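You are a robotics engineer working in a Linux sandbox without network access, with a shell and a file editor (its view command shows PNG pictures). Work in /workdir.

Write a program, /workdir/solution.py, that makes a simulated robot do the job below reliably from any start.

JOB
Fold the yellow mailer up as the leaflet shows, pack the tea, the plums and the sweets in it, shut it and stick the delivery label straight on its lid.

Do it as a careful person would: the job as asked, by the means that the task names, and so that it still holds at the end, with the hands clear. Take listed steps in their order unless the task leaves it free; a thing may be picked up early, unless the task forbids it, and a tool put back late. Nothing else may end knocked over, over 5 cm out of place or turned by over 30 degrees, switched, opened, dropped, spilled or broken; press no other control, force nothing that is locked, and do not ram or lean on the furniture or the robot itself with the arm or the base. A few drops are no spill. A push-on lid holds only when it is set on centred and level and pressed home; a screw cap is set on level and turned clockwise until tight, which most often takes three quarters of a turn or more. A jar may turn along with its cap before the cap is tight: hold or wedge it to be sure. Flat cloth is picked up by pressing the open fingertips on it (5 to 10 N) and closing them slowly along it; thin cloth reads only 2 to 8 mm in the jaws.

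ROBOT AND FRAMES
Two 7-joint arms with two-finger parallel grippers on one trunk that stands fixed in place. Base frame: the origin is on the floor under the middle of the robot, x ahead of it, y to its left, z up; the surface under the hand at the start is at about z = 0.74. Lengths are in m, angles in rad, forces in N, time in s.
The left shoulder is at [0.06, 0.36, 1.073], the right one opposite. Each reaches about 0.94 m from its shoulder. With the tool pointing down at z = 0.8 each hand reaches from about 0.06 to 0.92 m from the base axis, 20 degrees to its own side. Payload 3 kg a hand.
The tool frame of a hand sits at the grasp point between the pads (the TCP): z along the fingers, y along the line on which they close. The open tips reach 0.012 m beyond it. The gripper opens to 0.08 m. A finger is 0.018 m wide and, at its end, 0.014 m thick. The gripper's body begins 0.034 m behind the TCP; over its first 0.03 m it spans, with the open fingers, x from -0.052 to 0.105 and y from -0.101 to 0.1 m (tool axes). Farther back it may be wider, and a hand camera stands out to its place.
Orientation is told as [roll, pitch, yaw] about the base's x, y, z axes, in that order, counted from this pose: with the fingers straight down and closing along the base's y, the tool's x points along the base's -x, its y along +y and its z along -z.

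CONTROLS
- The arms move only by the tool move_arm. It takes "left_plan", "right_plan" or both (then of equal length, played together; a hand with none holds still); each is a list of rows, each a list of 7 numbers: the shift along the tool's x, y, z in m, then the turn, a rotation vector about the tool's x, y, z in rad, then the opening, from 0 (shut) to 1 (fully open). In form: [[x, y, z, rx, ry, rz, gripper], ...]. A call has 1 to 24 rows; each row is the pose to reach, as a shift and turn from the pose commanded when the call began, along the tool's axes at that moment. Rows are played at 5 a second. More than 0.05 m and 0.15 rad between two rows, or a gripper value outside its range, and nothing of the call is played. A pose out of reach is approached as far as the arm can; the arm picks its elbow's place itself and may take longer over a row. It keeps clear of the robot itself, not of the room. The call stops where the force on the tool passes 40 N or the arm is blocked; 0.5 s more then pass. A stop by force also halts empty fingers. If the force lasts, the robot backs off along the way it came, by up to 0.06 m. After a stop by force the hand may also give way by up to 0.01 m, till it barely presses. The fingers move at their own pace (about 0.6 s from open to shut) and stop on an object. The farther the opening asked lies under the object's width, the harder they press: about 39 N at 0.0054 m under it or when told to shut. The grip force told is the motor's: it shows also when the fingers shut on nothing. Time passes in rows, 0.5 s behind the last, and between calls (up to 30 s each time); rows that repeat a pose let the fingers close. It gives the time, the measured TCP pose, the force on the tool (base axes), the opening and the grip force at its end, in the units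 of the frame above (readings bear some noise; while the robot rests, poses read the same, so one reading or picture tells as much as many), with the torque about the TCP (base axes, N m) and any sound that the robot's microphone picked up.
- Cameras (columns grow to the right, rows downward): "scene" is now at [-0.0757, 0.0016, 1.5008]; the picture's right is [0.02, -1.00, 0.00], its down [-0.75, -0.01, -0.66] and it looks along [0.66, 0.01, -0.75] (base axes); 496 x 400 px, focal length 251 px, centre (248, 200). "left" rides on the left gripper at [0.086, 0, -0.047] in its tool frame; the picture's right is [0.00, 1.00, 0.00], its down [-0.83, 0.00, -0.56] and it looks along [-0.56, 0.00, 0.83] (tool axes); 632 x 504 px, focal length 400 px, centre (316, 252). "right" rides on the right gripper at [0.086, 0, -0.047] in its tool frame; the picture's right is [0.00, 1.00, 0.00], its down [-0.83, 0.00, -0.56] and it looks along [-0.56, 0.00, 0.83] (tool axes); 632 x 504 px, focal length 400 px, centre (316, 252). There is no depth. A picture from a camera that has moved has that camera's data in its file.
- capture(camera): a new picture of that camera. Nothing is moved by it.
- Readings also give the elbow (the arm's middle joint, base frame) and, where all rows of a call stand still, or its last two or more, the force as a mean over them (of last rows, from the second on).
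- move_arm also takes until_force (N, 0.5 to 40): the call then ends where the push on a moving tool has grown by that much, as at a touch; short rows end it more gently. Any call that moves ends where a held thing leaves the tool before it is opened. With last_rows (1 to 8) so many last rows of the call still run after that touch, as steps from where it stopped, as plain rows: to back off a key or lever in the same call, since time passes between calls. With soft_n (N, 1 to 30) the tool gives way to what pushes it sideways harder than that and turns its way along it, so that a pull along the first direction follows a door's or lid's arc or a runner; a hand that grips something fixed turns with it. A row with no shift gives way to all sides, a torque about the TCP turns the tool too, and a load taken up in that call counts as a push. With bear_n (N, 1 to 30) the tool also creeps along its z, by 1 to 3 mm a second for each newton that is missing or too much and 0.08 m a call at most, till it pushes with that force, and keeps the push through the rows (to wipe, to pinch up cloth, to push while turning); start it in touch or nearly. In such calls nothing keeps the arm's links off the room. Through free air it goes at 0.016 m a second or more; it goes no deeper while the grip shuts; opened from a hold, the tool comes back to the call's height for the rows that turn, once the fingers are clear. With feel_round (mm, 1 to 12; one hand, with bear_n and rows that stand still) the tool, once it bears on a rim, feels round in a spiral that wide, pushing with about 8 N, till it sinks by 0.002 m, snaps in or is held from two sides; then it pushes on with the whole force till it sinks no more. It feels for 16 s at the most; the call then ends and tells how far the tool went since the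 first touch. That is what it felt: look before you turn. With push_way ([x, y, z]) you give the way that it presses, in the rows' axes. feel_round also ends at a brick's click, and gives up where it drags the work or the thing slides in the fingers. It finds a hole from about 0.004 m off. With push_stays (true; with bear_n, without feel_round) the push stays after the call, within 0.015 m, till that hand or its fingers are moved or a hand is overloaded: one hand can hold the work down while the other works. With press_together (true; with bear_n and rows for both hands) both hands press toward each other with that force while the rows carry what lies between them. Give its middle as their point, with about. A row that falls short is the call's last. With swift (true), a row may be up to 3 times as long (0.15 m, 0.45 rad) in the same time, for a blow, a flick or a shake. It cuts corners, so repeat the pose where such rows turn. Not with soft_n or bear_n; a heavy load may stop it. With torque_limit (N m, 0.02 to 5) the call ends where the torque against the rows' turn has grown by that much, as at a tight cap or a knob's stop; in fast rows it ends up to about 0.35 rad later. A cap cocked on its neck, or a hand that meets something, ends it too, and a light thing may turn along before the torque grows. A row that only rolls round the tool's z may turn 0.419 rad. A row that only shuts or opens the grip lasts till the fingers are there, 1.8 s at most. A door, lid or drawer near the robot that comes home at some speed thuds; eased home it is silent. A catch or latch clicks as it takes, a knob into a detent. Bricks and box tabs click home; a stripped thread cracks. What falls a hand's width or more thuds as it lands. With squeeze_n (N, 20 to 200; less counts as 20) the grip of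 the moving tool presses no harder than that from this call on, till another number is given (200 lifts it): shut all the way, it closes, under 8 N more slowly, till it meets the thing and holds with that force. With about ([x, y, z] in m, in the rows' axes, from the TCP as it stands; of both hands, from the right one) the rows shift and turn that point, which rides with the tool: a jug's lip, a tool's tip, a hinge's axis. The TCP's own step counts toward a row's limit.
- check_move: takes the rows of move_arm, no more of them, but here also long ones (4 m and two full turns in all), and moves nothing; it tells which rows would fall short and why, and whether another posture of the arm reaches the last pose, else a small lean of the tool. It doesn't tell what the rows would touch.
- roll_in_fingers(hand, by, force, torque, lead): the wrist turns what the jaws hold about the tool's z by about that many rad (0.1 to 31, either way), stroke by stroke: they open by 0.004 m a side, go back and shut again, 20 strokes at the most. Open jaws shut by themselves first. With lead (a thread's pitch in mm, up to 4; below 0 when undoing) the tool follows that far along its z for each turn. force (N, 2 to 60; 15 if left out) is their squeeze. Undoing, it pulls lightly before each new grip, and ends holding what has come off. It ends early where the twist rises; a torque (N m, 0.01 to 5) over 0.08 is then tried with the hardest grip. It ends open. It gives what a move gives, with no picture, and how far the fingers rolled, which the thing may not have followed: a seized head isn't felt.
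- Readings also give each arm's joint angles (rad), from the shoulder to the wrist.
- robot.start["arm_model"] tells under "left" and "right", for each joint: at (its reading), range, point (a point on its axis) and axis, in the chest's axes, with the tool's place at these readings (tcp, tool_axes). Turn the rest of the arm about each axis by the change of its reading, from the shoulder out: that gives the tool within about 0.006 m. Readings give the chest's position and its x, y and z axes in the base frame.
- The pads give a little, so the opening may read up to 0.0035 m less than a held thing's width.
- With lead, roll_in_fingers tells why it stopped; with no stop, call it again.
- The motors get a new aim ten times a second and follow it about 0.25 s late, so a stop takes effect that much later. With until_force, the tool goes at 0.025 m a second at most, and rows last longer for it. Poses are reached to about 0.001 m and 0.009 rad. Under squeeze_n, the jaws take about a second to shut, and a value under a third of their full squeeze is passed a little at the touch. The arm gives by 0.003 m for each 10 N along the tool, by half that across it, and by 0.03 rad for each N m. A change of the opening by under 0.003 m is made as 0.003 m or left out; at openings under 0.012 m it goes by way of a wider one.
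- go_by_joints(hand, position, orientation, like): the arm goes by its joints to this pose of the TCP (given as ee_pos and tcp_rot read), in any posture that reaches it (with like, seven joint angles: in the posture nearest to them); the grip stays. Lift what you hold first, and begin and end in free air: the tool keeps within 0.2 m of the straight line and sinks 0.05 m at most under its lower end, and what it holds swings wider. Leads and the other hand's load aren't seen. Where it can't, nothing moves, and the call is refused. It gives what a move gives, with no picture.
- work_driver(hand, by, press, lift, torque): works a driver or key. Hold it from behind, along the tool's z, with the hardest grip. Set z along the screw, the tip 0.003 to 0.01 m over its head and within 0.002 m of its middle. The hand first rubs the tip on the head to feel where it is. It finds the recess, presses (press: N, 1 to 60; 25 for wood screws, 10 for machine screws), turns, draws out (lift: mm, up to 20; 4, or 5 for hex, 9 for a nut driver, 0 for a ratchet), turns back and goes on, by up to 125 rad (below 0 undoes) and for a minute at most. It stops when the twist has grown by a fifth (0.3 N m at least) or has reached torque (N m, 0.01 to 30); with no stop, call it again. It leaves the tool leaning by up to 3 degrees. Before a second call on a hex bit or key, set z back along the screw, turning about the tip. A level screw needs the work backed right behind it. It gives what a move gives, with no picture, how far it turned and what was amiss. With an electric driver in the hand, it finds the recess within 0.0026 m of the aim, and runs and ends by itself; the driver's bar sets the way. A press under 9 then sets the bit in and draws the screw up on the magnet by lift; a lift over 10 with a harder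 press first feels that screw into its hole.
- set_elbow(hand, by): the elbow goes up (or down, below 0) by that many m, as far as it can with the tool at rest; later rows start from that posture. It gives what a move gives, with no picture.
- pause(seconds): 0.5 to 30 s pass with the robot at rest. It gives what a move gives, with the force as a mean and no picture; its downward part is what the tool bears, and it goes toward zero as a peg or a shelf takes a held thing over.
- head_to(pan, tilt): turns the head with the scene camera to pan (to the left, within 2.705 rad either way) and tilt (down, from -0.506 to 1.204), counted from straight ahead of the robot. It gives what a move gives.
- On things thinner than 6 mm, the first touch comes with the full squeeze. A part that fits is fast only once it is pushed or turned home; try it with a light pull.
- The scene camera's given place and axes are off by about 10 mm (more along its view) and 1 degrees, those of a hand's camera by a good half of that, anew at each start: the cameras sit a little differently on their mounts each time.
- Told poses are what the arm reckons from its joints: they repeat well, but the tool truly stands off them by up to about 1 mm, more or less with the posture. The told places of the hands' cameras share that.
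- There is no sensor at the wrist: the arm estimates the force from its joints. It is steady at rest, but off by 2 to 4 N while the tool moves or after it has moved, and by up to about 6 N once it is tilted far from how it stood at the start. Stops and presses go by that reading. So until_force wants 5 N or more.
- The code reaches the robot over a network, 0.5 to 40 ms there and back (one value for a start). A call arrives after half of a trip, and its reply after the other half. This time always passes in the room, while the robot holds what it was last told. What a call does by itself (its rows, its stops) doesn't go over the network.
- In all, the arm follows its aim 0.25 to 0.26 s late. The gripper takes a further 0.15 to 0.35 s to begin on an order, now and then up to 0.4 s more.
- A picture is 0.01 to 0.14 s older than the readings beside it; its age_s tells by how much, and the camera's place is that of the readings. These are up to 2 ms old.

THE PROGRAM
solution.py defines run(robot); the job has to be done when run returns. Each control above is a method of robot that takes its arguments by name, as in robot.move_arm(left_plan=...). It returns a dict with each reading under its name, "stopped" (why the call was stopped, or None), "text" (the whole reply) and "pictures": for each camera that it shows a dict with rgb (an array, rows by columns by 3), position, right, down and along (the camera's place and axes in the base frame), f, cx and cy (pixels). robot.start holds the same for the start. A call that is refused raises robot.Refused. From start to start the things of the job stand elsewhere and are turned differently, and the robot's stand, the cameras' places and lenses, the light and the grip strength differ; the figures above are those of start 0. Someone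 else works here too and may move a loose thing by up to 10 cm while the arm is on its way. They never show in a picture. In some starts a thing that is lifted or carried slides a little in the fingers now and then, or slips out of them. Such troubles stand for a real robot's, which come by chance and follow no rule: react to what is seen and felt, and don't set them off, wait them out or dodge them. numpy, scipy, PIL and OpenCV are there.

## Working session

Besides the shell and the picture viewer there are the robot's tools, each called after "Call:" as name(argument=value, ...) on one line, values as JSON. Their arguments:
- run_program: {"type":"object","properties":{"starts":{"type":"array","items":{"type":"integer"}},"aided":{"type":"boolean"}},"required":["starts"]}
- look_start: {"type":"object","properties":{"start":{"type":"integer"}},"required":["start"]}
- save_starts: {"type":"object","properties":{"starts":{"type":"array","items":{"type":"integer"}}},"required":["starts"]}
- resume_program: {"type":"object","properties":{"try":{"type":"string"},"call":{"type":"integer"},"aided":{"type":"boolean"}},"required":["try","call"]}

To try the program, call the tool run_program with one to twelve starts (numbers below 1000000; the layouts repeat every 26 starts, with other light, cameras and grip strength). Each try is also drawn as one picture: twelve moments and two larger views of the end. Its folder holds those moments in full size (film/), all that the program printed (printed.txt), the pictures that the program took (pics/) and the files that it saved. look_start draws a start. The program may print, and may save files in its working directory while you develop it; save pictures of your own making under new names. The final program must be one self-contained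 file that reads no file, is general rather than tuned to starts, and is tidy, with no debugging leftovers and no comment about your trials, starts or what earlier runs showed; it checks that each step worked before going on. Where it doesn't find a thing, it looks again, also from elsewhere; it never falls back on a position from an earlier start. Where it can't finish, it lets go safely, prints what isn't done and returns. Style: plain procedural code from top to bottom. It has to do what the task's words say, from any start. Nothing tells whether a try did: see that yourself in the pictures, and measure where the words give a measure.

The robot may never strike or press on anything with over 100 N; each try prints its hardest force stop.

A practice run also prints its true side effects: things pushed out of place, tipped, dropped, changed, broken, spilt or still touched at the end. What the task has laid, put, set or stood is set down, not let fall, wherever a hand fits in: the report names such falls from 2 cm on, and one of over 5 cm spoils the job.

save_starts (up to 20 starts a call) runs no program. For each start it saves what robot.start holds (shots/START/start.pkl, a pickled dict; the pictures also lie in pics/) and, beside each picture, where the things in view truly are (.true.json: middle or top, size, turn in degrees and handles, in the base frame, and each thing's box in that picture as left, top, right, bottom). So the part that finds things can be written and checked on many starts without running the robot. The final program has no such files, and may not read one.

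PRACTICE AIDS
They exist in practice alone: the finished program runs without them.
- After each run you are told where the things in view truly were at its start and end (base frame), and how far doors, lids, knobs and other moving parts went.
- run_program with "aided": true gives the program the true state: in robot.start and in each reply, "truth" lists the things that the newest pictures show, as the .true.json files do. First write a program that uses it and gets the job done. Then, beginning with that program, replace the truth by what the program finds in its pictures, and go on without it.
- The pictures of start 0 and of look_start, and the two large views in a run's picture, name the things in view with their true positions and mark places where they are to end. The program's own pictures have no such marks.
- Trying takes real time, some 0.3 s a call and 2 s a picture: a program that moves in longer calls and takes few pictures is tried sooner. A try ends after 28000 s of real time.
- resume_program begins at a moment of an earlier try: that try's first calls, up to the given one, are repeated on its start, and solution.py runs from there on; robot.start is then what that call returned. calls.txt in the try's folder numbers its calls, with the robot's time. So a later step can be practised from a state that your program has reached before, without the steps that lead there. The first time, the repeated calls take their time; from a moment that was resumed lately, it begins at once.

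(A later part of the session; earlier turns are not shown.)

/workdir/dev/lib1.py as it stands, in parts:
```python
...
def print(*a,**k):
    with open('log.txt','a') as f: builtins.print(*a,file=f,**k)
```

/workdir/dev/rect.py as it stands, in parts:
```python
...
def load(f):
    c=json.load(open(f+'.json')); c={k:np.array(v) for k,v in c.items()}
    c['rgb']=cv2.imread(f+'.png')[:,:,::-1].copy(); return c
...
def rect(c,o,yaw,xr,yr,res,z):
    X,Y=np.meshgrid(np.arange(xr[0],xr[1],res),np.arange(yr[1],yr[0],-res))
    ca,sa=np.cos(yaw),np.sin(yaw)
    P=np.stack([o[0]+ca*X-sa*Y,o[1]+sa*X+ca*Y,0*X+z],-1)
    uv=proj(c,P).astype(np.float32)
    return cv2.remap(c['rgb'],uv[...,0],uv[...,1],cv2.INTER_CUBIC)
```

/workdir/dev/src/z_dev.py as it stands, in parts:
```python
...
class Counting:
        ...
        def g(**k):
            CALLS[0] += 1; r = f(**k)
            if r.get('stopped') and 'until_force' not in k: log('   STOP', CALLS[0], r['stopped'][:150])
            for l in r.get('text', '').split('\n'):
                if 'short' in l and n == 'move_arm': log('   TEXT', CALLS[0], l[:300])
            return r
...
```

```bash
cd /workdir && cat dev/src/b_model.py dev/src/c_fold.py dev/src/z_dev.py dev/r1.py dev/build.sh dev/logs.sh dev/res.sh
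```

```text
# ---------------------------------------------------------------- the mailer
# Its frame: origin under the middle of the base, x along the length to the right, y toward the lid.
# A panel is (parent, a point on its crease, the way it extends, outline on the flat blank).

HALF_CARD = 0.0015


def strip(half_width, y0, y1):
    return [(-half_width, y0), (half_width, y0), (half_width, y1), (-half_width, y1)]


def both_halves(points):
    return points + [(-x, y) for x, y in points[::-1]]


def mailer_panels():
    corner = [(0.0605 + 0.022 * np.cos(a), 0.263 + 0.022 * np.sin(a)) for a in np.linspace(0, np.pi / 2, 5)]
    ear = [(0.095, 0.061), (0.144, 0.061), (0.1475, 0.065), (0.1475, 0.1005), (0.1235, 0.1145), (0.095, 0.1165)]
    wing = [(0.0875, 0.121), (0.0985, 0.123), (0.1095, 0.130), (0.1215, 0.143), (0.139, 0.169),
            (0.139, 0.206), (0.0875, 0.224)]
    inner = [(0.166, 0.055), (0.2245, 0.052), (0.2245, 0.042), (0.2275, 0.040), (0.2275, 0.021), (0.2245, 0.019)]
    panels = {
        'base': (None, (0, 0), (0, 0), strip(0.098, -0.058, 0.058)),
        'front': ('base', (0, -0.058), (0, -1),
                  both_halves([(0.095, -0.058), (0.095, -0.119), (0.010, -0.119), (0.006, -0.110)])),
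        'back': ('base', (0, 0.058), (0, 1), strip(0.095, 0.058, 0.118)),
        'lid': ('back', (0, 0.118), (0, 1), strip(0.0875, 0.118, 0.230)),
        'tuck': ('lid', (0, 0.230), (0, 1), both_halves([(0.0825, 0.230)] + corner)),
    }
    for side in HAND:
        for name, parent, crease, outline in [
                ('front ear', 'front', 0.095, [(x, -y) for x, y in ear]),
                ('back ear', 'back', 0.095, ear),
                ('wing', 'lid', 0.0875, wing),
                ('outer', 'base', 0.098, [(0.098, -0.059), (0.159, -0.059), (0.159, 0.059), (0.098, 0.059)]),
                ('top', ('outer', side), 0.159, [(0.159, -0.057), (0.166, -0.055), (0.166, 0.055), (0.159, 0.057)]),
                ('inner', ('top', side), 0.166, inner + [(x, -y) for x, y in inner[::-1]])]:
            panels[name, side] = (parent, (side * crease, 0), (side, 0), [(side * x, y) for x, y in outline])
    return panels


PANELS = mailer_panels()


def panel_places(angles):
    """For each panel the turn and shift that take it from the flat blank to its folded place."""
    places = {'base': (np.eye(3), np.zeros(3))}
    for name, (parent, crease, outward, _) in PANELS.items():
        if parent:
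            fold = turned(vec(outward[1], -outward[0], 0) * angles.get(name, 0) * DEG)
            hinge = vec(*crease, HALF_CARD)
            axes, shift = places[parent]
            places[name] = axes @ fold, shift + axes @ (hinge - fold @ hinge)
    return places


# ---------------------------------------------------------------- folding
# Poses are written for the right hand on the right half and mirrored by `side`.

def rest_pose(side):
    return pose_at(side, (0.24, -0.04, 0.16), tool_axes(-90), 0.05)


def press_card(side, point, axes, width=FULL, force=25, hover=0.10):
    """Pins the card to the table with both finger tips."""
    x, y = point
    move(side, pose_at(side, (x, y, hover), axes, width), pose_at(side, (x, y, 0.025), axes, width))
    resync(side)
    move(side, pose_at(side, (x, y, 0.012), axes, width), step=0.005)
    if not feel(side, pose_at(side, (x, y, -0.003), axes, width), step=0.001):
        raise Failed('the card was not felt')
    bear_down(side, force)


def drag_mailer(goal):
    """Slides the flat blank toward `goal` under the finger tips of both hands."""
    start = world['mailer']
    change = vec(*(goal - start)[:2], wrap(goal[2] - start[2]))
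    line = way(-90 - (start[2] + change[2] / 2) / DEG)
    axes = {side: tool_axes(-90 * side, (8, -10 * side)) for side in HAND}

    def tips(side, part):
        place = start + change * part
        return vec(*place[:2], 0) + about_z(place[2]) @ vec(*(vec(0, 0.015) + side * 0.11 * line), 0)

    def above(side, height):
        return tips(side, 0) + UP * (world['table'] + TIP + height), axes[side], 0

    move_both({side: [above(side, 0.09), above(side, 0.02)] for side in HAND})
    for side in HAND:
        resync(side)
        move(side, above(side, 0.010), step=0.005)
        if not feel(side, above(side, -0.002)):
            raise Failed('the blank was not felt')
    low = {side: aim(side)[0] - UP * 0.0028 - tips(side, 0) for side in HAND}
    count = int(max(np.linalg.norm(tips(side, 1.15) - tips(side, 0)) for side in HAND) / 0.006) + 2
    move_both({side: [(low[side] + tips(side, part), axes[side], 0) for part in [0, 0, *np.linspace(0, 1.15, count)]]
               for side in HAND}, ease=False)
    move_both({side: [shifted(aim(side), UP * 0.01), shifted(aim(side), UP * 0.09)] for side in HAND})


def press_flap(side):
    press_card(side, (0.18, 0), tool_axes(0, (18, 0)))


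def pinch_front_wall(side, angle):
    """Holds the mailer by its front wall, which then stands at `angle`."""
    axes = turned(vec(90 - angle, 0, 0) * DEG) @ tool_axes(0, (15, 0))
    grip = vec(0.06, -0.058, HALF_CARD) + 0.036 * vec(0, -way(angle)[0], way(angle)[1])
    move(side, pose_at(side, grip - axes[:, 2] * 0.08, axes, 0.06), pose_at(side, grip - axes[:, 2] * 0.035, axes, 0.06))
    resync(side)
    move(side, pose_at(side, grip, axes, 0.06), step=0.01)
    set_width(side, 0, squeeze_n=60)


def let_go(side, width=0.04, height=0.06):
    set_width(side, width)
    move(side, shifted(aim(side), -aim(side)[1][:, 2] * height), step=0.02)
    resync(side)


def edge_pose(side, point, bearing):
    """The open hand with the lower edge of its outer pad at `point`, facing a cut edge that looks toward `bearing`."""
    return pose_at(side, point, tool_axes(bearing - 90, 3 * way(bearing)), FULL, (0, -FULL / 2, TIP))


def prise_up(side, edge, bearing, hinge, outward, angle, push=7):
    """Raises flat card by a cut edge: a finger pad presses on the edge and carries it round the crease."""
    normal, hinge = vec(*way(bearing), 0), vec(*hinge, HALF_CARD)
    axis = vec(outward[1], -outward[0], 0)

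    def at(gap, height, turn=0):
        return edge_pose(side, hinge + turned(axis * turn * DEG) @ (vec(*edge, height) + normal * gap - hinge), bearing)

    def pushing():
        return (force_on(side) - idle) @ normal

    move(side, at(0.01, 0.06), at(0.01, 0.02))
    resync(side)
    move(side, at(0.01, 0.006), step=0.006)
    if not feel(side, at(0.01, -0.006)):
        raise Failed('the table was not felt')
    floor = spot_now(side, (0, -FULL / 2, TIP))[2] + 0.0005
    move(side, at(0.009, floor + 0.002), *[at(0.005, floor)] * 3, step=0.002)
    idle, gap = force_on(side), -push * GIVE
    for _ in range(4):
        move(side, *[at(gap, floor)] * 3, step=0.0015, ease=False)
        log('   prise', round(floor, 4), 'gap', round(gap, 4), spot_now(side, (0, -FULL / 2, TIP)), force_on(side) - idle)
        if pushing() > push - 2:
            break
        gap -= (push - max(pushing(), 0)) * GIVE
    reach = (vec(*edge, 0) - hinge) @ vec(*outward, 0)
    turns = np.arange(0, angle, 0.004 / reach / DEG)
    for chunk in np.array_split(turns, 5):
        stop = move_both({side: [at(gap - np.interp(turn, [0, 5, 20], [0, 0.0015, 0.0025]), floor, turn) for turn in chunk]}, ease=False)
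        note('prised %.0f %s' % (chunk[-1], (force_on(side) - idle).round()), side)
    if not stop:
        wait(3)
    move(side, *[at(gap + out, floor, angle * part) for part, out in zip([0.85, 0.7, 0.55, 0.45, 0.4], [0, 0.001, 0.004, 0.01, 0.02])])
    resync(side)
    return floor


def wing_stroke(angles, crease, top):
    """Poses in which the right hand's rear pad carries the lid wing round the front or the back crease."""
    stroke, rest = [], angles.get(crease, 0)
    for angle in np.concatenate([np.arange(rest, rest + 12, 1.5), np.arange(rest + 12, top + 1, 3)]):
        strain = min(1, (angle - rest) / 12)
        bent = dict(angles)
        for name, give in ({'back': 22, 'lid': 5} if crease == 'front' else {'lid': 8}).items():
            bent[name] = bent.get(name, 0) + give * strain
        bent[crease] = angle
        places = panel_places(bent)
        ground, origin = places['front'] if crease == 'front' else places['base']
        axes, shift = places['wing', 1]
        edge, along = ground.T @ (axes @ vec(0.110, 0.216, 0) + shift - origin), ground.T @ axes[:, 1]
        if not stroke:
            grab = min(0.65 * edge[2] - 0.0005, 0.016)
        slope = np.arctan2(along[2], along[1]) / DEG
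        tip = edge[2] - grab
        ramp = min(np.interp(tip, [0.004, 0.015], [6, 18]), np.interp(slope, [45, 85], [18, 0]))
        lean = np.interp(tip, [0.006, 0.05], [0, 1]) * np.interp(slope, [15, 60, 100], [12, 30, 38])
        bearing = np.interp(slope, [35, 80], [71, 90])
        tool = tool_axes(bearing - 90, ramp * way(bearing) + vec(lean, 0))
        reach = grab + np.interp(slope, [40, 100], [0, 0.016 - grab])
        point = edge - reach * vec(0, *way(max(slope, 90 - ramp))) - vec(0, 0.001 + 0.001 * strain, 0)
        stroke.append((pose_at(1, point, tool, FULL, (0, -FULL / 2, TIP)), bent))
    return stroke


def sweep_wing(angles, crease, top, dwell=4):
    path = [pose for pose, _ in wing_stroke(angles, crease, top)]
    frame = about_z(world['mailer'][2])
    back, out = frame @ vec(0.004, 0.012, 0), frame @ vec(0.06, 0, 0)
    move(1, shifted(path[0], back + out + UP * 0.04), shifted(path[0], back + UP * 0.015))
    resync(1)
    move(1, shifted(path[0], back), path[0], step=0.005)
    move(1, *path[:9], ease=False)
    note('%s strained' % crease, 1)
    move(1, *path[9:], ease=False)
    note('%s over' % crease, 1)
    wait(dwell)
    free = 8 + max(0, int((0.42 * top - angles.get(crease, 0) - 12) / 3))
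    move(1, *path[-2:free:-2], shifted(path[free], back), shifted(path[free], back * 2 + out + UP * 0.02))
    resync(1)


def raise_back_wall():
    press_card(-1, (0.05, -0.019), tool_axes(0, (19, 0)), 0.04, 22)
    prise_up(1, (0.116, 0.214), 71, (0, 0.058), (0, 1), 30, 7)
    note('back prised', 1)
    log('back', angles_now()['back'], TRUE['lid']['now'])
    sweep_wing(angles_now(), 'back', 50)
    lift_off(-1, 0.08)
    note('back raised', 1)


def raise_front_wall():
    press_card(-1, (0.04, -0.086), tool_axes(-90, (0, -14)), 0.07, 22)
    note('front held')
    if angles_now()['back'] < 10: raise Failed('back low')
    sweep_wing(angles_now(), 'front', 56)
    resync(-1)
    move(-1, shifted(aim(-1), UP * 0.03), step=0.004)
    lift_off(-1, 0.05)
    note('front raised', 1)


def wall_push(angle, radius, grab):
    """Place of a pad's tip that pushes a wall up to `angle`, as distance outward from the crease and height.
    The wall's edge sits `grab` above the tip."""
    if angle <= 90:
        return radius * way(angle) + vec(HALF_CARD, 0) * way(angle)[1] + vec(0, HALF_CARD - grab)
    return (radius - grab) * way(angle) + HALF_CARD * way(angle - 90) + vec(0, HALF_CARD)


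def overfold_front_wall(start):
    if start < 12: raise Failed('front low')
    axes, width = tool_axes(0, (10, 0)), 0.05

    def at(angle, gap=0.0):
        out, height = wall_push(angle, 0.059, 0.010)
        return pose_at(1, (-0.035, -0.058 - out - gap, height), axes, width, (0, width / 2, TIP))

    move(1, pose_at(1, (0.2, -0.1, 0.11), axes, width), shifted(at(start, 0.015), UP * 0.07), at(start, 0.015))
    resync(1)
    move(1, at(start, 0.004), *[at(a) for a in np.linspace(start, 138, 20)], step=0.006)
    note('front over', 1)
    wait(6)
    move(1, *[at(a) for a in np.linspace(130, 70, 7)], at(60, 0.015), shifted(at(60, 0.015), UP * 0.07), step=0.02)
    note('front rest', 1)


def ear_place(end, wall, ear, radius, height):
    """Point on an ear's outer face at `height` along the wall, and that face's outward normal; end is -1 at the front."""
    up = vec(0, end * way(wall)[0], way(wall)[1])
    inward = vec(0, -end * way(wall)[1], way(wall)[0])
    along = vec(way(ear)[0], 0, 0) + inward * way(ear)[1]
    normal = vec(way(ear)[1], 0, 0) - inward * way(ear)[0]
    return vec(0.095, end * 0.058, HALF_CARD) + up * height + along * radius + normal * HALF_CARD, normal


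def ear_stroke(side, end, rest):
    """Poses that sweep an ear round to its wall, which gives way a little as it is pushed.
    At the back the hand swings round with the ear, so that its body keeps clear of the lid."""
    stroke = []
    knots = [-20, 10, 50, 70, 90, 110, 140, 170]
    for ear in [-20] + list(range(0, 171, 10)):
        wall = rest + np.interp(ear, [-20, 20, 90, 150, 170], [0, 10, 0, -10, -12])
        point, normal = ear_place(end, wall, ear, np.interp(ear, [0, 90, 150], [0.040, 0.034, 0.036]), 0.038)
        point[2] = 0.033
        camera, lean, width = -90, (0, 0), 0
        if end > 0:
            camera = np.interp(ear, knots, [-10, -10, -35, -48, -62, -75, -90, -90])
            lean = (np.interp(ear, knots, [38, 36, 34, 26, 16, 8, 0, 0]), np.interp(ear, knots, [-6, 0, 0, 0, -2, -3, -8, -13]))
            width = np.interp(ear, knots, [0.08, 0.08, 0.07, 0.05, 0.04, 0.04, 0.04, 0.04])
        axes = tool_axes(camera, lean)
        facing = np.clip(3 * axes.T @ -unit(normal * vec(1, 1, 0)), -1, 1)
        spot = (0.009 * facing[0], -width / 2 if end > 0 else 0.014 * facing[1], TIP)
        stroke.append((pose_at(side, point, axes, width, spot), wall, ear))
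    return stroke


def fold_ear(side, end, rest):
    path = [pose for pose, _, _ in ear_stroke(side, end, rest)]
    out = about_z(world['mailer'][2]) @ vec(side * 0.06, 0, 0)
    move(side, shifted(path[0], out + UP * 0.06), shifted(path[0], out * (end > 0) + UP * 0.02), path[0])
    resync(side)
    move(side, *path[:10], step=0.01)
    note('ear half', side)
    move(side, *path[10:], step=0.01)
    note('ear over', side)
    wait(5)
    move(side, *path[-2:7:-1], shifted(path[8], out / 3 + UP * 0.02), shifted(path[8], out + UP * 0.07), step=0.02)
    note('ear rest', side)


def flap_pose(side, x, z, lean, width, back=0.0, y=-0.008):
    """The outer finger's pad, `back` from its tip, at (x, z); the fingers close across the side wall."""
    return pose_at(side, (x, y, z), tool_axes(-90, (lean, 0)), width, (0, -width / 2, TIP - back))


def carry_pose(side, outer, width):
    """The grip on the inner wall while the outer wall stands at `outer` degrees."""
    inner = 70 + outer / 2
    x, z = (vec(0.098, HALF_CARD) + 0.061 * way(outer) + 0.007 * way((outer + inner) / 2) + 0.034 * way(inner))
    return pose_at(side, (x, -0.008, z), tool_axes(-90, (90 - inner, 0)), width)


def raise_side_wall(side):
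    prise_up(side, (0.2245, -0.006), 0, (0.1655, 0), (1, 0), 72, 8)
    move(side, flap_pose(side, 0.235, 0.025, 20, FULL), carry_pose(side, 0, FULL), step=0.01)
    set_width(side, 0, squeeze_n=30)
    note('flap pinched', side)
    move(side, *[carry_pose(side, a, 0) for a in range(0, 86, 5)], step=0.008)
    note('flap up', side)
    wait(3)
    move(side, *[carry_pose(side, a, 0) for a in range(80, 44, -10)], step=0.015)
    let_go(side, 0.03, 0.05)
    note('flap rest', side)


def ear_hold_pose(side, height, width, x=0.106):
    """A hand lying nearly level, the sides of its finger tips on the top edges of both ears."""
    return pose_at(side, (x, 0, height), tool_axes(180, (78, 0)), width, (-0.009, 0, 0.003))


def draw_walls_upright(side):
    """Bears on the two ears of one side and shuts the fingers, which draws the front and back walls upright."""
    move(side, pose_at(side, (0.22, -0.03, 0.13), tool_axes(-90, (40, 0)), FULL), ear_hold_pose(side, 0.10, FULL, 0.2),
         ear_hold_pose(side, 0.075, FULL, 0.15))
    resync(side)
    move(side, ear_hold_pose(side, 0.074, FULL), step=0.015)
    note('B hover', side)
    if not feel(side, ear_hold_pose(side, 0.052, FULL), force=6, step=0.001):
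        raise Failed('the ears were not felt')
    top = spot_now(side, (-0.009, 0, 0.003))[2]
    log('ear top', round(top, 4))
    note('B touch', side)
    for width in (0.07, 0.06, 0.05, 0.04, 0.032, 0.026):
        pose = ear_hold_pose(side, np.interp(width, [0.03, 0.05, 0.08], [0.058, top - 0.002, top]) - 0.005, width)
        move(side, pose, pose)
        note('B %d' % (width * 1000), side)
    bear_down(side, 22)
    note('B hold', side)


def roll_side_wall(side):
    def corner(outer):
        x, z = vec(0.0995, HALF_CARD) + 0.063 * way(outer)
        return flap_pose(side, x, z, 40, 0.06, 0.012)

    move(side, flap_pose(side, 0.19, 0.10, 40, 0.06, 0.008), flap_pose(side, 0.165, 0.045, 40, 0.06, 0.008), step=0.03)
    resync(side)
    note('corner', side)
    move(side, *[corner(a) for a in (45, 55, 65, 75, 83, 89)], step=0.008)
    note('outer up', side)
    move(side, *[flap_pose(side, 0.1, 0.064, 40, 0.045, 0.012)] * 3, flap_pose(side, 0.1, 0.064, 20, 0.04, 0.012),
         flap_pose(side, 0.1, 0.064, 0, 0.04, 0.014), step=0.005, turn=0.07)
    note('t0', side)
    move(side, flap_pose(side, 0.1, 0.039, 0, 0.034), flap_pose(side, 0.1, 0.030, 0, 0.025), step=0.004)
    note('z30', side)
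    move(side, flap_pose(side, 0.102, 0.026, 0, 0.018), flap_pose(side, 0.105, 0.024, 0, 0.018),
         flap_pose(side, 0.105, 0.018, 0, 0.018), step=0.0015)
    note('palm', side)
    move(side, flap_pose(side, 0.114, 0.018, 0, 0.018), step=0.001)
    note('out', side)
    move(side, flap_pose(side, 0.114, 0.007, 0, 0.018), step=0.001)
    note('down', side)
    move(side, flap_pose(side, 0.104, 0.02, 0, 0.018), flap_pose(side, 0.104, 0.03, 0, 0.024), flap_pose(side, 0.107, 0.09, 0, 0.024), step=0.01)
    note('rolled', side)


# ---------------------------------------------------------------- dev harness
import builtins, os
np.set_printoptions(precision=4, suppress=True, linewidth=200)
SHORT = {'front wall': 'front', 'back wall': 'back', 'lid': 'lid', 'tuck flap': 'tuck'}
for _s, _h in HAND.items():
    for _a, _b in [('front ear', 'front ear'), ('back ear', 'back ear'), ('lid wing', 'wing'), ('outer wall', 'outer'), ('wall top', 'top'), ('inner wall', 'inner')]:
        SHORT[_h + ' ' + _a] = (_b, _s)
TRUE = {}
def log(*a):
    with open('log.txt', 'a') as f: builtins.print(*a, file=f)
def nm(k): return k if isinstance(k, str) else 'LR'[k[1] > 0] + ''.join(w[0] if ' ' in k[0] else w[:3] for w in k[0].split())
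def take_truth(r):
    out = []
    for t in r.get('truth', []):
        n = t['name'].replace('yellow mailer ', '')
        TRUE[SHORT.get(n, n)] = t
        if 'now' in t and abs(t['now']) > 1.5: out.append(f"{nm(SHORT.get(n, n))}={t['now']:.0f}")
        if n == 'yellow mailer': out.insert(0, f"M{t['centre']}y{t['yaw']:.0f}t{t['tilt']}")
    return ' '.join(out)
def note(tag, side=None, cam=None):
    r = world['reading']
    fs = ' '.join(f"{HAND[s][0]}F{np.round(about_z(-world['mailer'][2]) @ reading(s, 'force')).astype(int).tolist()}w{reading(s, 'opening') * 1000:.0f}" for s in (-1, 1))
    pic = world['robot'].capture(camera=cam or 'scene')
    log(f"t{r['t']:.0f} c{CALLS[0]} {tag}: {take_truth(pic)} | {fs} {world['heard']}"); world['heard'] = ''
def true_frame():
    take_truth(world['robot'].capture(camera='scene'))
    t = TRUE['yellow mailer']; world['mailer'] = vec(t['centre'][0], t['centre'][1], t['yaw'] * DEG)
CALLS = [0]
class Counting:
    def __init__(self, robot): self.r = robot; self.start = robot.start; self.Refused = robot.Refused
    def __getattr__(self, n):
        f = getattr(self.r, n)
        def g(**k):
            CALLS[0] += 1; r = f(**k)
            if r.get('stopped') and 'until_force' not in k: log('   STOP', CALLS[0], r['stopped'][:150])
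            for l in r.get('text', '').split('\n'):
                if 'short' in l and n == 'move_arm': log('   TEXT', CALLS[0], l[:300])
            return r
        return g
def dev_init(robot, call=0):
    CALLS[0] = call
    world.update(robot=Counting(robot), reading=robot.start, heard='', table=TABLE, aim={})
    for s in HAND:
        p, R, w = measured(s); world['aim'][s] = (p, R, w if w > 0.011 else 0)
    take_truth(robot.start)
def variant(robot):
    P = np.array([[0.5622, 0.2962], [0.6199, 0.2059], [0.5531, 0.1758], [0.6185, 0.2164], [0.6262, 0.252], [0.4825, 0.2557]])
    return int(np.argmin(np.linalg.norm(P - robot.start['left_ee_pos'][:2], axis=1)))
P = {}
def straighten(x=None, y=None):
    m = world['mailer']; t = vec(max(m[0], 0.45) if x is None else x, m[1] if y is None else y, -90 * DEG)
    drag_mailer(t)
    note('dragged to %s' % t); true_frame()
def angles_now():
    for cam in ('left', 'right'): take_truth(world['robot'].capture(camera=cam))
    return {k: t['now'] for k, t in TRUE.items() if 'now' in t}

def run(robot):
    dev_init(robot); true_frame()
    try:
        move_both({s: [pose_at(s, (0.24, -0.04, 0.16), about_z(-90 * DEG - world['mailer'][2]) @ tool_axes(0), 0)] for s in HAND})
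        if abs(world['mailer'][2] / DEG + 90) > 5 or world['mailer'][0] < 0.42: straighten()
        move_both({1: [pose_at(1, (0.2, 0.15, 0.1), tool_axes(0), FULL)], -1: [pose_at(-1, (0.15, -0.04, 0.1), tool_axes(0), FULL)]})
        raise_back_wall(); true_frame()
        raise_front_wall(); true_frame()
        log('CALL', CALLS[0])
        press_flap(-1)
        overfold_front_wall(angles_now()['front']); true_frame()
        sweep_wing(angles_now(), 'back', 127, 6); note('back rest'); true_frame()
        log('CALL', CALLS[0])
        move(1, pose_at(1, (0.22, 0.06, 0.12), tool_axes(0, (30, 0)), FULL))
        fold_ear(1, 1, 72)
        fold_ear(1, -1, 72)
        log('CALL', CALLS[0])
    except Failed as e:
        log('FAILED', e); note('fail')
#!/bin/bash
# usage: build.sh runfile
cd /workdir/dev/src; cat [a-y]_*.py z_dev.py "../$1" > /workdir/solution.py; python3 -c "import ast;ast.parse(open('/workdir/solution.py').read())"
#!/bin/bash
cd /workdir; n=$(ls runs | cut -d_ -f1 | sort -n | tail -1); for d in runs/${n}_*; do echo "== $d"; cut -c1-${W:-230} $d/log.txt | grep -Ev "${X:-^$}"; tail -4 $d/printed.txt | cut -c1-200; done
#!/bin/bash
cd /workdir; d=$(ls -d runs/* | sort -t/ -k2 -n | tail -1); echo $d; cat $d/log.txt | cut -c1-260; cat $d/printed.txt | tail -4
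[ -n "$1" ] && python3 dev/mont.py $d "$@"
```

View /workdir/shots/7/pics/000_scene.png

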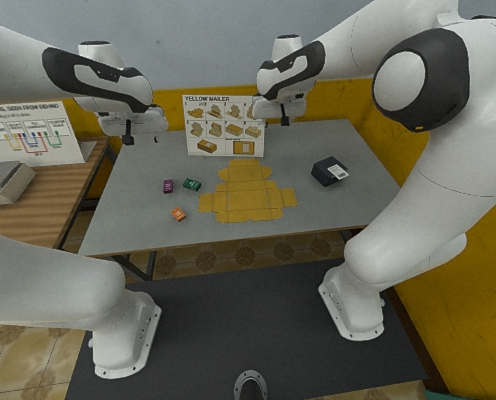

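```bash
cd /workdir && ls shots/7 shots/7/pics && cat shots/7/pics/000_scene.true.json | head -c 6000; ls runs | tail -20
```

```text
shots/7:
pics
start.pkl

shots/7/pics:
000_left.json
000_left.png
000_left.true.json
000_right.json
000_right.png
000_right.true.json
000_scene.json
000_scene.png
000_scene.true.json
{"time_s": 0.0, "things": [{"name": "yellow mailer", "centre": [0.483, -0.07, 0.741], "size": [0.196, 0.115, 0.003], "yaw": -92.0, "tilt": 0, "foot_top_z": [0.74, 0.743], "box": [227, 189, 271, 212]}, {"name": "tea", "centre": [0.6, 0.191, 0.752], "size": [0.044, 0.078, 0.024], "yaw": 150.0, "tilt": 0, "foot_top_z": [0.74, 0.764], "box": [182, 178, 202, 192]}, {"name": "yellow mailer inside", "top": [0.487, -0.07, 0.743], "size": [0.152, 0.088], "yaw": -92.0}, {"name": "plums", "centre": [0.604, 0.305, 0.751], "size": [0.04, 0.072, 0.022], "yaw": 93.0, "tilt": 0, "foot_top_z": [0.74, 0.762], "box": [163, 179, 174, 194]}, {"name": "sweets", "centre": [0.434, 0.243, 0.749], "size": [0.04, 0.064, 0.018], "yaw": 127.0, "tilt": 0, "foot_top_z": [0.74, 0.758], "box": [171, 207, 186, 222]}, {"name": "delivery label", "centre": [0.54, -0.504, 0.815], "size": [0.06, 0.08, 0.0], "yaw": -68.0, "tilt": 0, "foot_top_z": [0.815, 0.816], "box": [328, 165, 349, 180]}, {"name": "yellow mailer right lid wing", "centre": [0.654, -0.186, 0.741], "handles": [[0.665, -0.208, 0.741]], "moves": "turns", "axis": [-1.0, 0.04, 0.0], "pivot": [0.652, -0.163, 0.741], "now": 0.0, "shut_open": [90.0, 0.0], "box": [261, 166, 272, 180]}, {"name": "yellow mailer right back ear", "centre": [0.565, -0.193, 0.741], "handles": [[0.56, -0.213, 0.741]], "moves": "turns", "axis": [-1.0, 0.04, 0.0], "pivot": [0.568, -0.168, 0.741], "now": 0.0, "shut_open": [90.0, 0.0], "box": [265, 180, 277, 189]}, {"name":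 "yellow mailer lid", "centre": [0.657, -0.076, 0.741], "moves": "turns", "axis": [-0.04, -1.0, 0.0], "pivot": [0.601, -0.074, 0.741], "now": -0.0, "shut_open": [90.0, 0.0], "box": [228, 165, 263, 182]}, {"name": "yellow mailer back wall", "centre": [0.571, -0.073, 0.741], "moves": "turns", "axis": [-0.04, -1.0, 0.0], "pivot": [0.541, -0.072, 0.741], "now": -0.0, "shut_open": [90.0, 0.0], "box": [227, 180, 266, 192]}, {"name": "yellow mailer right outer wall", "centre": [0.478, -0.199, 0.741], "moves": "turns", "axis": [-1.0, 0.04, 0.0], "pivot": [0.479, -0.168, 0.741], "now": -0.0, "shut_open": [90.0, 0.0], "box": [267, 188, 284, 209]}, {"name": "yellow mailer tuck flap", "centre": [0.74, -0.08, 0.741], "handles": [[0.759, -0.08, 0.741]], "moves": "turns", "axis": [-0.04, -1.0, 0.0], "pivot": [0.713, -0.079, 0.741], "now": -0.0, "shut_open": [90.0, 0.0], "box": [229, 158, 260, 167]}, {"name": "yellow mailer right inner wall", "centre": [0.475, -0.266, 0.741], "handles": [[0.475, -0.288, 0.741]], "moves": "turns", "axis": [-1.0, 0.04, 0.0], "pivot": [0.477, -0.236, 0.741], "now": 0.0, "shut_open": [90.0, 0.0], "box": [281, 188, 298, 207]}, {"name": "yellow mailer left inner wall", "centre": [0.491, 0.126, 0.741], "handles": [[0.492, 0.149, 0.741]], "moves": "turns", "axis": [1.0, -0.04, 0.0], "pivot": [0.49, 0.096, 0.741], "now": 0.0, "shut_open": [90.0, 0.0], "box": [198, 193, 212, 212]}, {"name": "yellow mailer left lid wing", "centre": [0.662, 0.033, 0.741], "handles": [[0.675, 0.054, 0.741]], "moves": "turns", "axis": [1.0, -0.04, 0.0], "pivot": [0.659, 0.011, 0.741], "now": 0.0, "shut_open": [90.0, 0.0], "box": [218, 168, 229, 182]}, {"name": "yellow mailer left wall top", "centre": [0.489, 0.093, 0.741], "moves": "turns", "axis": [1.0, -0.04, 0.0], "pivot": [0.489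, 0.089, 0.741], "now": 0.0, "shut_open": [90.0, 0.0], "box": [212, 193, 214, 212]}]}039_start33
039_start59
039_start7
039_start85
040_start111
040_start137
040_start33
040_start59
040_start7
040_start85
041_start13
041_start7
042_start33
042_start59
042_start7
043_start13
043_start7
044_start13
044_start7
044_start9
```

```bash
cd /workdir && cat dev/rect.py; cat dev/clear.py | head -80; cat /tmp/c1.py; python3 -c "import mujoco" ; nproc; free -g
```

```text
import json,numpy as np,cv2
def load(f):
    c=json.load(open(f+'.json')); c={k:np.array(v) for k,v in c.items()}
    c['rgb']=cv2.imread(f+'.png')[:,:,::-1].copy(); return c
def proj(c,P):
    d=np.asarray(P)-c['position']; z=d@c['along']
    return np.stack([c['cx']+c['f']*(d@c['right'])/z,c['cy']+c['f']*(d@c['down'])/z],-1)
def rect(c,o,yaw,xr,yr,res,z):
    X,Y=np.meshgrid(np.arange(xr[0],xr[1],res),np.arange(yr[1],yr[0],-res))
    ca,sa=np.cos(yaw),np.sin(yaw)
    P=np.stack([o[0]+ca*X-sa*Y,o[1]+sa*X+ca*Y,0*X+z],-1)
    uv=proj(c,P).astype(np.float32)
    return cv2.remap(c['rgb'],uv[...,0],uv[...,1],cv2.INTER_CUBIC)
# offline clearance: exec the sources, sample hand + card surfaces
import numpy as np
from scipy.spatial import cKDTree
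import cv2
G={}
for f in ['a_core','b_model','c_fold','z_dev']: exec(open(f'/workdir/dev/src/{f}.py').read(),G)
globals().update({k:v for k,v in G.items() if not k.startswith('__')})
world.update(mailer=vec(0,0,0),table=0.0)
def boxpts(x,y,z,d=0.004):
    ax=[np.linspace(a,b,max(2,int(abs(b-a)/d)+2)) for a,b in (x,y,z)]
    g=np.stack(np.meshgrid(*ax,indexing='ij'),-1); m=np.zeros(g.shape[:3],bool); m[[0,-1]]=m[:,[0,-1]]=m[:,:,[0,-1]]=True
    return g[m]
def cyl(r,z0,z1,d=0.005):
    a=np.arange(0,2*np.pi,d/r); return np.array([(r*np.cos(t),r*np.sin(t),z) for t in a for z in np.arange(z0,z1,d)])
body=boxpts((-0.03,0.03),(-0.102,0.102),(-0.11,-0.034)); body[:,0]*=np.interp(body[:,2],[-0.075,-0.034],[1,0.75])
cube=boxpts((-0.014,0.014),(-0.014,0.014),(-0.014,0.014))@turned([0,-34*DEG,0]).T+[0.091,0,-0.054]
stalk=np.array([vec(0.085,0,-0.066)+t*vec(-0.058,0,-0.028) for t in np.linspace(0,1,15)])
FIX={'body':body,'block':boxpts((-0.052,-0.03),(-0.018,0.018),(-0.081,-0.045)),'cam':np.vstack([cube,stalk]),'wrist':cyl(0.047,-0.26,-0.11)}
def hand_pts(pose):
    p,R,w=pose; parts=dict(FIX)
    f=boxpts((-0.009,0.009),(0,0.014),(-0.034,0.012),0.003); f[:,1]+=np.interp(f[:,2],[-0.03,-0.006],[0.012,0])+w/2
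    parts['f+']=f; parts['f-']=f*[1,-1,1]
    return {k:v@R.T+p for k,v in parts.items()}
_flat={}
for n,(par,c,o,poly) in PANELS.items():
    P=np.array(poly); lo,hi=P.min(0),P.max(0)
    g=np.stack(np.meshgrid(np.arange(lo[0],hi[0],0.003),np.arange(lo[1],hi[1],0.003)),-1).reshape(-1,2)
    g=[q for q in g if cv2.pointPolygonTest((P*1000).astype(np.float32),tuple(map(float,q*1000)),False)>=0]
    e=[a+(b-a)*t for a,b in zip(P,np.roll(P,-1,0)) for t in np.linspace(0,1,int(np.linalg.norm(b-a)/0.002)+2)]
    q=np.array(g+e); _flat[n]=np.c_[q,np.full(len(q),0.0015)]
def card_pts(A): return {n:_flat[n]@R.T+t for n,(R,t) in panel_places(A).items()}
def report(pose,A,other=None,lim=0.010,skip=()):
    H=hand_pts(pose); C=card_pts(A); out=[]
    if other is not None: C.update({'O'+k:v for k,v in hand_pts(other).items()})
    T={n:cKDTree(v) for n,v in C.items()}
    for k,v in H.items():
        if v[:,2].min()<lim and k[0]!='f': out.append(f'{k}/table {v[:,2].min()*1000:.0f}')
        for n,t in T.items():
            d=t.query(v,distance_upper_bound=lim+0.002)[0].min()-0.0015
            if d<lim and (k[0],n) not in skip: out.append(f'{k}/{nm(n)} {d*1000:.0f}')
    return '; '.join(out)
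exec(open('/workdir/dev/clear.py').read())
hold=pose_at(-1,(0.05,-0.019,0.003),tool_axes(0,(19,0)),0.04)
for pose,A in wing_stroke({'back':3,'lid':1},'back',50)[::4]: print(round(A['back']),report(pose,A,hold,0.012))
hold=pose_at(-1,(0.04,-0.086,0.003),tool_axes(-90,(0,-14)),0.07)
for pose,A in wing_stroke({'back':20,'lid':1},'front',56)[::4]:
    R,t=panel_places(A)['front']; f=lambda P:(R@P[0]+t,R@P[1],P[2])
    print(round(A['front']),report(f(pose),A,f(hold),0.015).replace('table','x'),'||',report(f(hold),A,None,0.012))
hold=pose_at(-1,(0.18,0,0.003),tool_axes(0,(18,0)),0.08)
for pose,A in wing_stroke({'back':22,'lid':1,'front':72},'back',126)[::5]: print(round(A['back']),report(pose,A,hold,0.012),'||',report(hold,A,None,0.012)[:40])
2
               total        used        free      shared  buff/cache   available
Mem:               3           0           3           0           0           3
Swap:              0           0           0
```

```bash
cd /workdir && cat > /tmp/r.py <<'E'
import sys; sys.path.insert(0,'dev')
from rect import *
tiles=[]
for s in range(26):
    c=load(f'shots/{s}/pics/000_scene')
    im=rect(c,(0,0),-np.pi/2,(-0.65,0.65),(0.1,1.0),0.004,0.74)
    for x in np.arange(0.2,0.5,0.1):
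        r=int((1.0-x)/0.004); im[r,::6]=(255,0,0)
    cv2.putText(im,str(s),(3,15),0,0.5,(255,255,255),2)
    tiles.append(im)
tiles+= [0*tiles[0]]*4
M=np.vstack([np.hstack(tiles[i*5:i*5+5]) for i in range(6)])
cv2.imwrite('m1.png',M[:,:,::-1]); print(M.shape)
E
python3 /tmp/r.py
```

```text
(1350, 1625, 3)
```

View /workdir/m1.png

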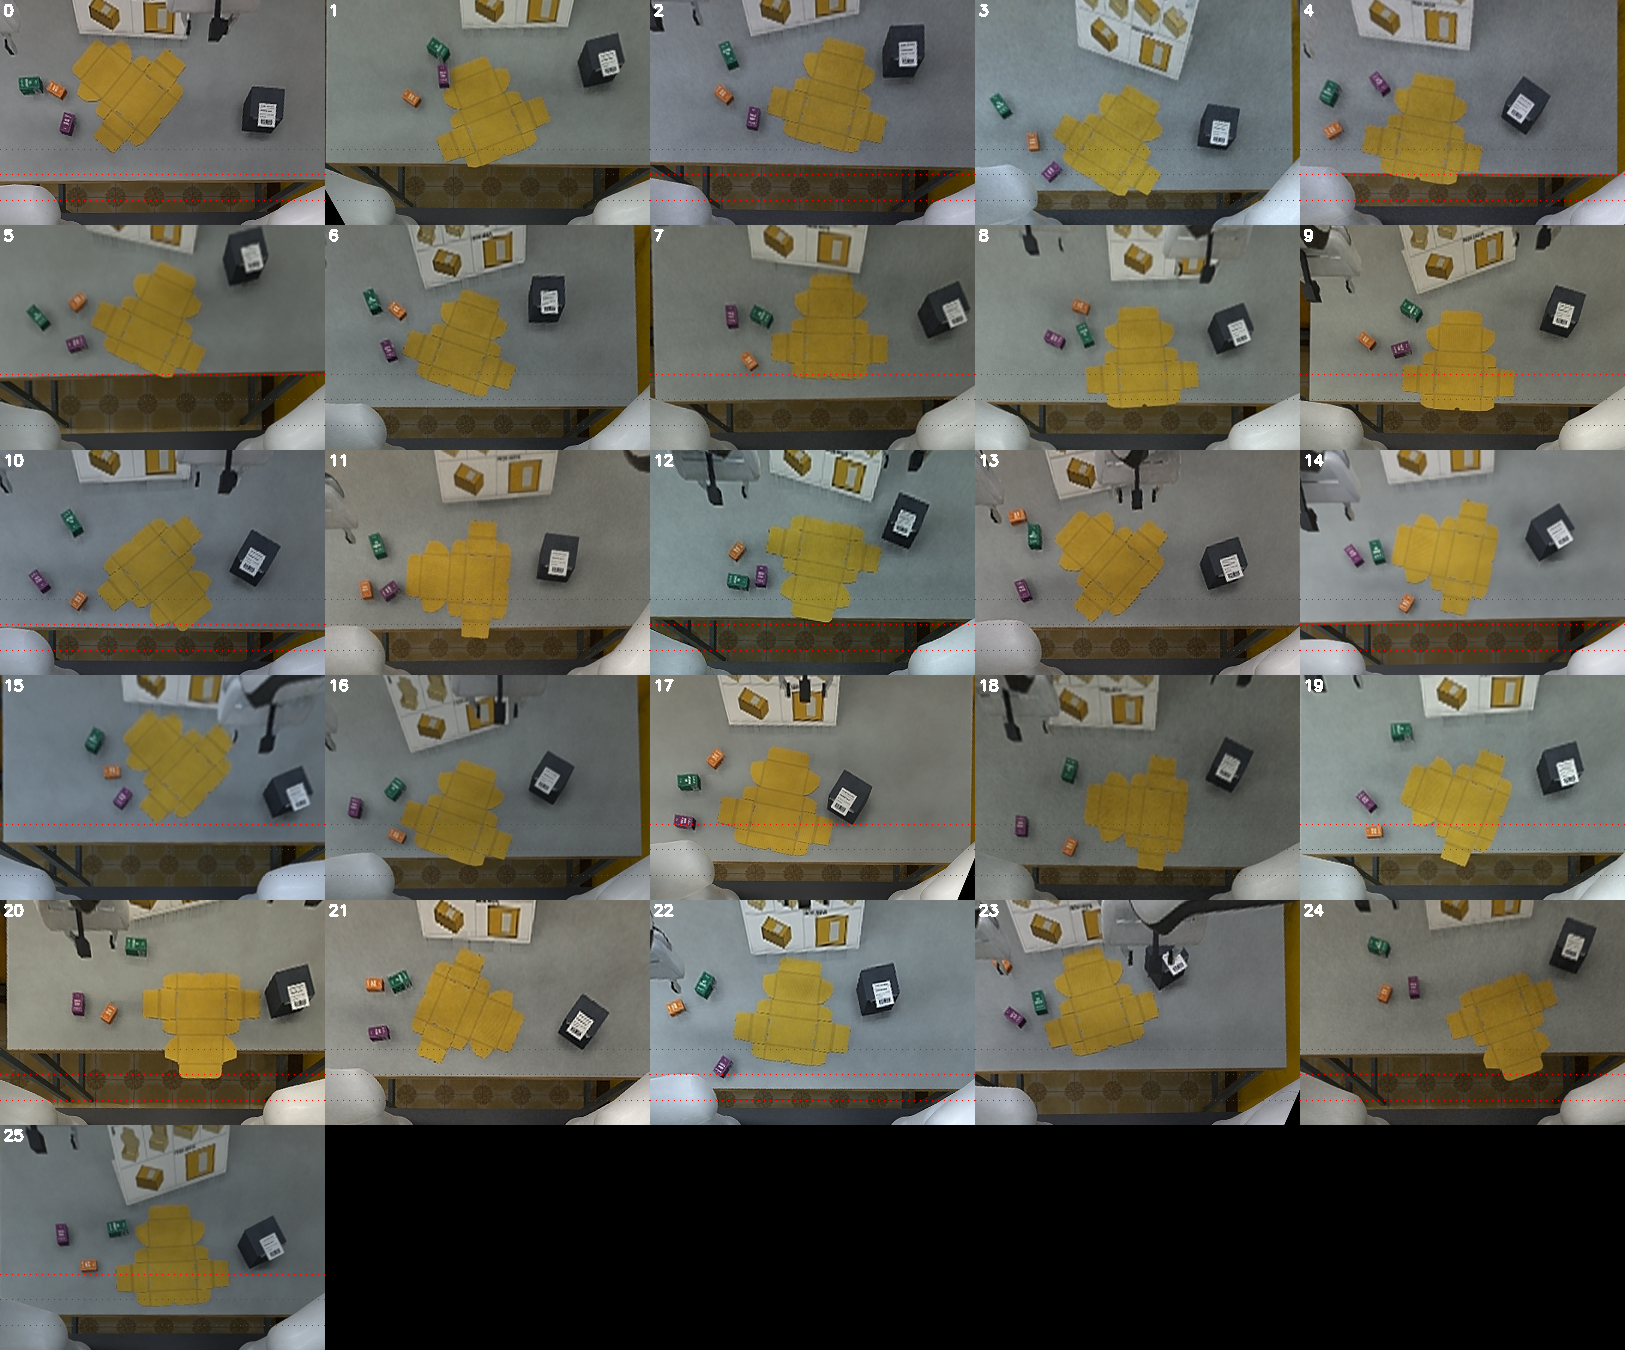

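```bash
cd /workdir
cat > /tmp/r.py <<'E'
import sys,json; sys.path.insert(0,'dev')
from rect import *
G={}
for f in ['a_core','b_model']: exec(open(f'/workdir/dev/src/{f}.py').read(),G)
res=0.002; out=[]
for s in range(26):
    c=load(f'shots/{s}/pics/000_scene'); T={t['name']:t for t in json.load(open(f'shots/{s}/pics/000_scene.true.json'))['things']}
    m=T['yellow mailer']
    im=rect(c,(0,0),-np.pi/2,(-0.5,0.5),(0.1,0.9),res,0.742).astype(float)
    yel=np.clip(((im[...,0]+im[...,1])/2-im[...,2])/80,0,1)*(im[...,0]>130)
    mod=np.zeros(yel.shape,np.uint8); a=np.radians(m['yaw']); R=np.array([[np.cos(a),-np.sin(a)],[np.sin(a),np.cos(a)]])
    for p in G['PANELS'].values():
        q=np.array(p[3])@R.T+m['centre'][:2]
        cv2.fillPoly(mod,[np.round(np.c_[(-q[:,1]+0.5)/res,(0.9-q[:,0])/res]*16).astype(np.int32)],1,shift=4)
    sc=cv2.matchTemplate(np.pad(yel-0.5,25).astype(np.float32),mod.astype(np.float32),cv2.TM_CCORR)
    dr,dc=np.array(np.unravel_index(sc.argmax(),sc.shape))-25
    sat=(im[...,0]-im[...,2])/(im.sum(-1)+1)
    pts=[]
    for col in range(100,400,4):
        v=sat[:,col]; g=im[:,col].sum(-1)
        for r in range(215,345):
            if v[r-8:r-1].max()<0.045 and g[r-8:r-1].min()>200 and v[r:r+4].min()>0.07 and im[r+6:r+12,col,0].mean()<130: pts.append((0.5-col*res,0.9-r*res)); break
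    pts=np.array(pts); x=np.median(pts[:,1]); pts=pts[abs(pts[:,1]-x)<0.012]; k=np.polyfit(pts[:,0],pts[:,1],1)
    e=np.polyval(k,m['centre'][1])+dr*res
    print(s,m['centre'],m['yaw'],'shift',dr*2,dc*2,'edge %.3f'%e,'skew %.1f'%np.degrees(k[0]),len(pts),'feeder',T.get('delivery label',{}).get('centre'),[T[n]['centre'][:2] for n in ('tea','plums','sweets') if n in T])
    out.append([*m['centre'][:2],round(e,3)])
print(np.array(out).tolist())
E
python3 /tmp/r.py
```

```text
0 [0.602, 0.081, 0.741] -40.0 shift 4 -14 edge 0.283 skew -0.4 74 feeder [0.485, -0.379, 0.815] [[0.652, 0.499], [0.503, 0.359], [0.635, 0.401]]
1 [0.476, -0.002, 0.741] -68.0 shift -8 20 edge 0.337 skew 0.3 51 feeder [0.664, -0.417, 0.815] [[0.777, 0.216], [0.676, 0.196], [0.591, 0.323]]
2 [0.528, -0.043, 0.741] -104.0 shift -16 10 edge 0.324 skew 1.0 75 feeder [0.684, -0.313, 0.815] [[0.733, 0.33], [0.501, 0.236], [0.589, 0.349]]
3 [0.382, 0.125, 0.741] -122.0 shift -2 0 edge 0.234 skew -0.3 49 feeder [0.412, -0.296, 0.815] [[0.569, 0.54], [0.309, 0.339], [0.428, 0.414]]
4 [0.381, 0.141, 0.741] -100.0 shift -24 -22 edge 0.280 skew 0.0 28 feeder [0.479, -0.214, 0.815] [[0.581, 0.484], [0.619, 0.298], [0.444, 0.474]]
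5 [0.532, 0.042, 0.741] -116.0 shift -22 -20 edge 0.380 skew -1.2 51 feeder [0.741, -0.333, 0.815] [[0.606, 0.463], [0.504, 0.319], [0.665, 0.309]]
6 [0.479, 0.103, 0.741] -109.0 shift 20 -12 edge 0.292 skew -0.3 68 feeder [0.64, -0.239, 0.815] [[0.709, 0.447], [0.511, 0.381], [0.675, 0.349]]
7 [0.483, -0.07, 0.741] -92.0 shift -24 -6 edge 0.283 skew -1.1 73 feeder [0.54, -0.504, 0.815] [[0.6, 0.191], [0.604, 0.305], [0.434, 0.243]]
8 [0.391, -0.046, 0.741] -86.0 shift -2 -28 edge 0.288 skew 0.3 37 feeder [0.514, -0.402, 0.815] [[0.548, 0.181], [0.53, 0.301], [0.663, 0.198]]
9 [0.377, 0.015, 0.741] -92.0 shift 0 -2 edge 0.291 skew 0.6 34 feeder [0.579, -0.371, 0.815] [[0.65, 0.205], [0.494, 0.244], [0.529, 0.383]]
10 [0.539, 0.039, 0.741] 131.0 shift -8 -16 edge 0.278 skew 0.5 58 feeder [0.488, -0.322, 0.815] [[0.676, 0.331], [0.455, 0.452], [0.387, 0.308]]
11 [0.477, 0.037, 0.741] -5.0 shift -4 0 edge 0.285 skew -0.9 58 feeder [0.474, -0.246, 0.815] [[0.606, 0.427], [0.432, 0.382], [0.439, 0.477]]
12 [0.612, -0.054, 0.741] 80.0 shift 8 -12 edge 0.335 skew 0.5 55 feeder [0.646, -0.343, 0.815] [[0.471, 0.28], [0.495, 0.19], [0.594, 0.286]]
13 [0.51, 0.083, 0.741] -41.0 shift -8 12 edge 0.286 skew -0.5 72 feeder [0.455, -0.315, 0.815] [[0.64, 0.419], [0.429, 0.463], [0.723, 0.489]]
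14 [0.586, -0.004, 0.741] -12.0 shift 18 0 edge 0.339 skew -1.0 72 feeder [0.599, -0.348, 0.815] [[0.605, 0.339], [0.594, 0.431], [0.401, 0.226]]
15 [0.609, -0.11, 0.741] -44.0 shift 4 -16 edge 0.332 skew -0.0 75 feeder [0.461, -0.5, 0.815] [[0.726, 0.251], [0.503, 0.144], [0.607, 0.185]]
16 [0.401, 0.136, 0.741] -110.0 shift 22 8 edge 0.292 skew -0.6 37 feeder [0.537, -0.215, 0.815] [[0.562, 0.379], [0.488, 0.54], [0.373, 0.371]]
17 [0.4, 0.154, 0.741] -102.0 shift -18 2 edge 0.236 skew 0.3 75 feeder [0.423, -0.104, 0.815] [[0.542, 0.492], [0.387, 0.509], [0.637, 0.388]]
18 [0.451, -0.092, 0.741] -7.0 shift 0 -18 edge 0.236 skew 0.6 57 feeder [0.57, -0.345, 0.815] [[0.604, 0.25], [0.384, 0.438], [0.307, 0.25]]
19 [0.465, -0.028, 0.741] -21.0 shift -2 12 edge 0.285 skew -0.2 51 feeder [0.535, -0.358, 0.815] [[0.754, 0.251], [0.486, 0.389], [0.369, 0.36]]
20 [0.565, -0.143, 0.741] 90.0 shift -20 8 edge 0.382 skew 0.0 21 feeder [0.531, -0.468, 0.815] [[0.772, 0.109], [0.557, 0.331], [0.522, 0.212]]
21 [0.566, 0.152, 0.741] 157.0 shift -12 4 edge 0.284 skew 0.3 74 feeder [0.434, -0.322, 0.815] [[0.65, 0.349], [0.45, 0.43], [0.639, 0.448]]
22 [0.46, 0.097, 0.741] -97.0 shift -12 12 edge 0.232 skew 0.0 75 feeder [0.541, -0.235, 0.815] [[0.634, 0.433], [0.319, 0.364], [0.55, 0.552]]
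23 [0.539, 0.122, 0.741] -74.0 shift 16 -26 edge 0.338 skew -0.7 75 feeder [0.69, -0.156, 0.815] [[0.6, 0.364], [0.543, 0.462], [0.755, 0.51]]
24 [0.565, -0.158, 0.741] 109.0 shift 2 -2 edge 0.391 skew -0.5 36 feeder [0.735, -0.409, 0.815] [[0.815, 0.336], [0.65, 0.196], [0.627, 0.314]]
25 [0.395, -0.03, 0.741] -87.0 shift -6 -8 edge 0.234 skew 0.1 62 feeder [0.455, -0.39, 0.815] [[0.576, 0.188], [0.552, 0.408], [0.429, 0.304]]
[[0.602, 0.081, 0.283], [0.476, -0.002, 0.337], [0.528, -0.043, 0.324], [0.382, 0.125, 0.234], [0.381, 0.141, 0.28], [0.532, 0.042, 0.38], [0.479, 0.103, 0.292], [0.483, -0.07, 0.283], [0.391, -0.046, 0.288], [0.377, 0.015, 0.291], [0.539, 0.039, 0.278], [0.477, 0.037, 0.285], [0.612, -0.054, 0.335], [0.51, 0.083, 0.286], [0.586, -0.004, 0.339], [0.609, -0.11, 0.332], [0.401, 0.136, 0.292], [0.4, 0.154, 0.236], [0.451, -0.092, 0.236], [0.465, -0.028, 0.285], [0.565, -0.143, 0.382], [0.566, 0.152, 0.284], [0.46, 0.097, 0.232], [0.539, 0.122, 0.338], [0.565, -0.158, 0.391], [0.395, -0.03, 0.234]]
```

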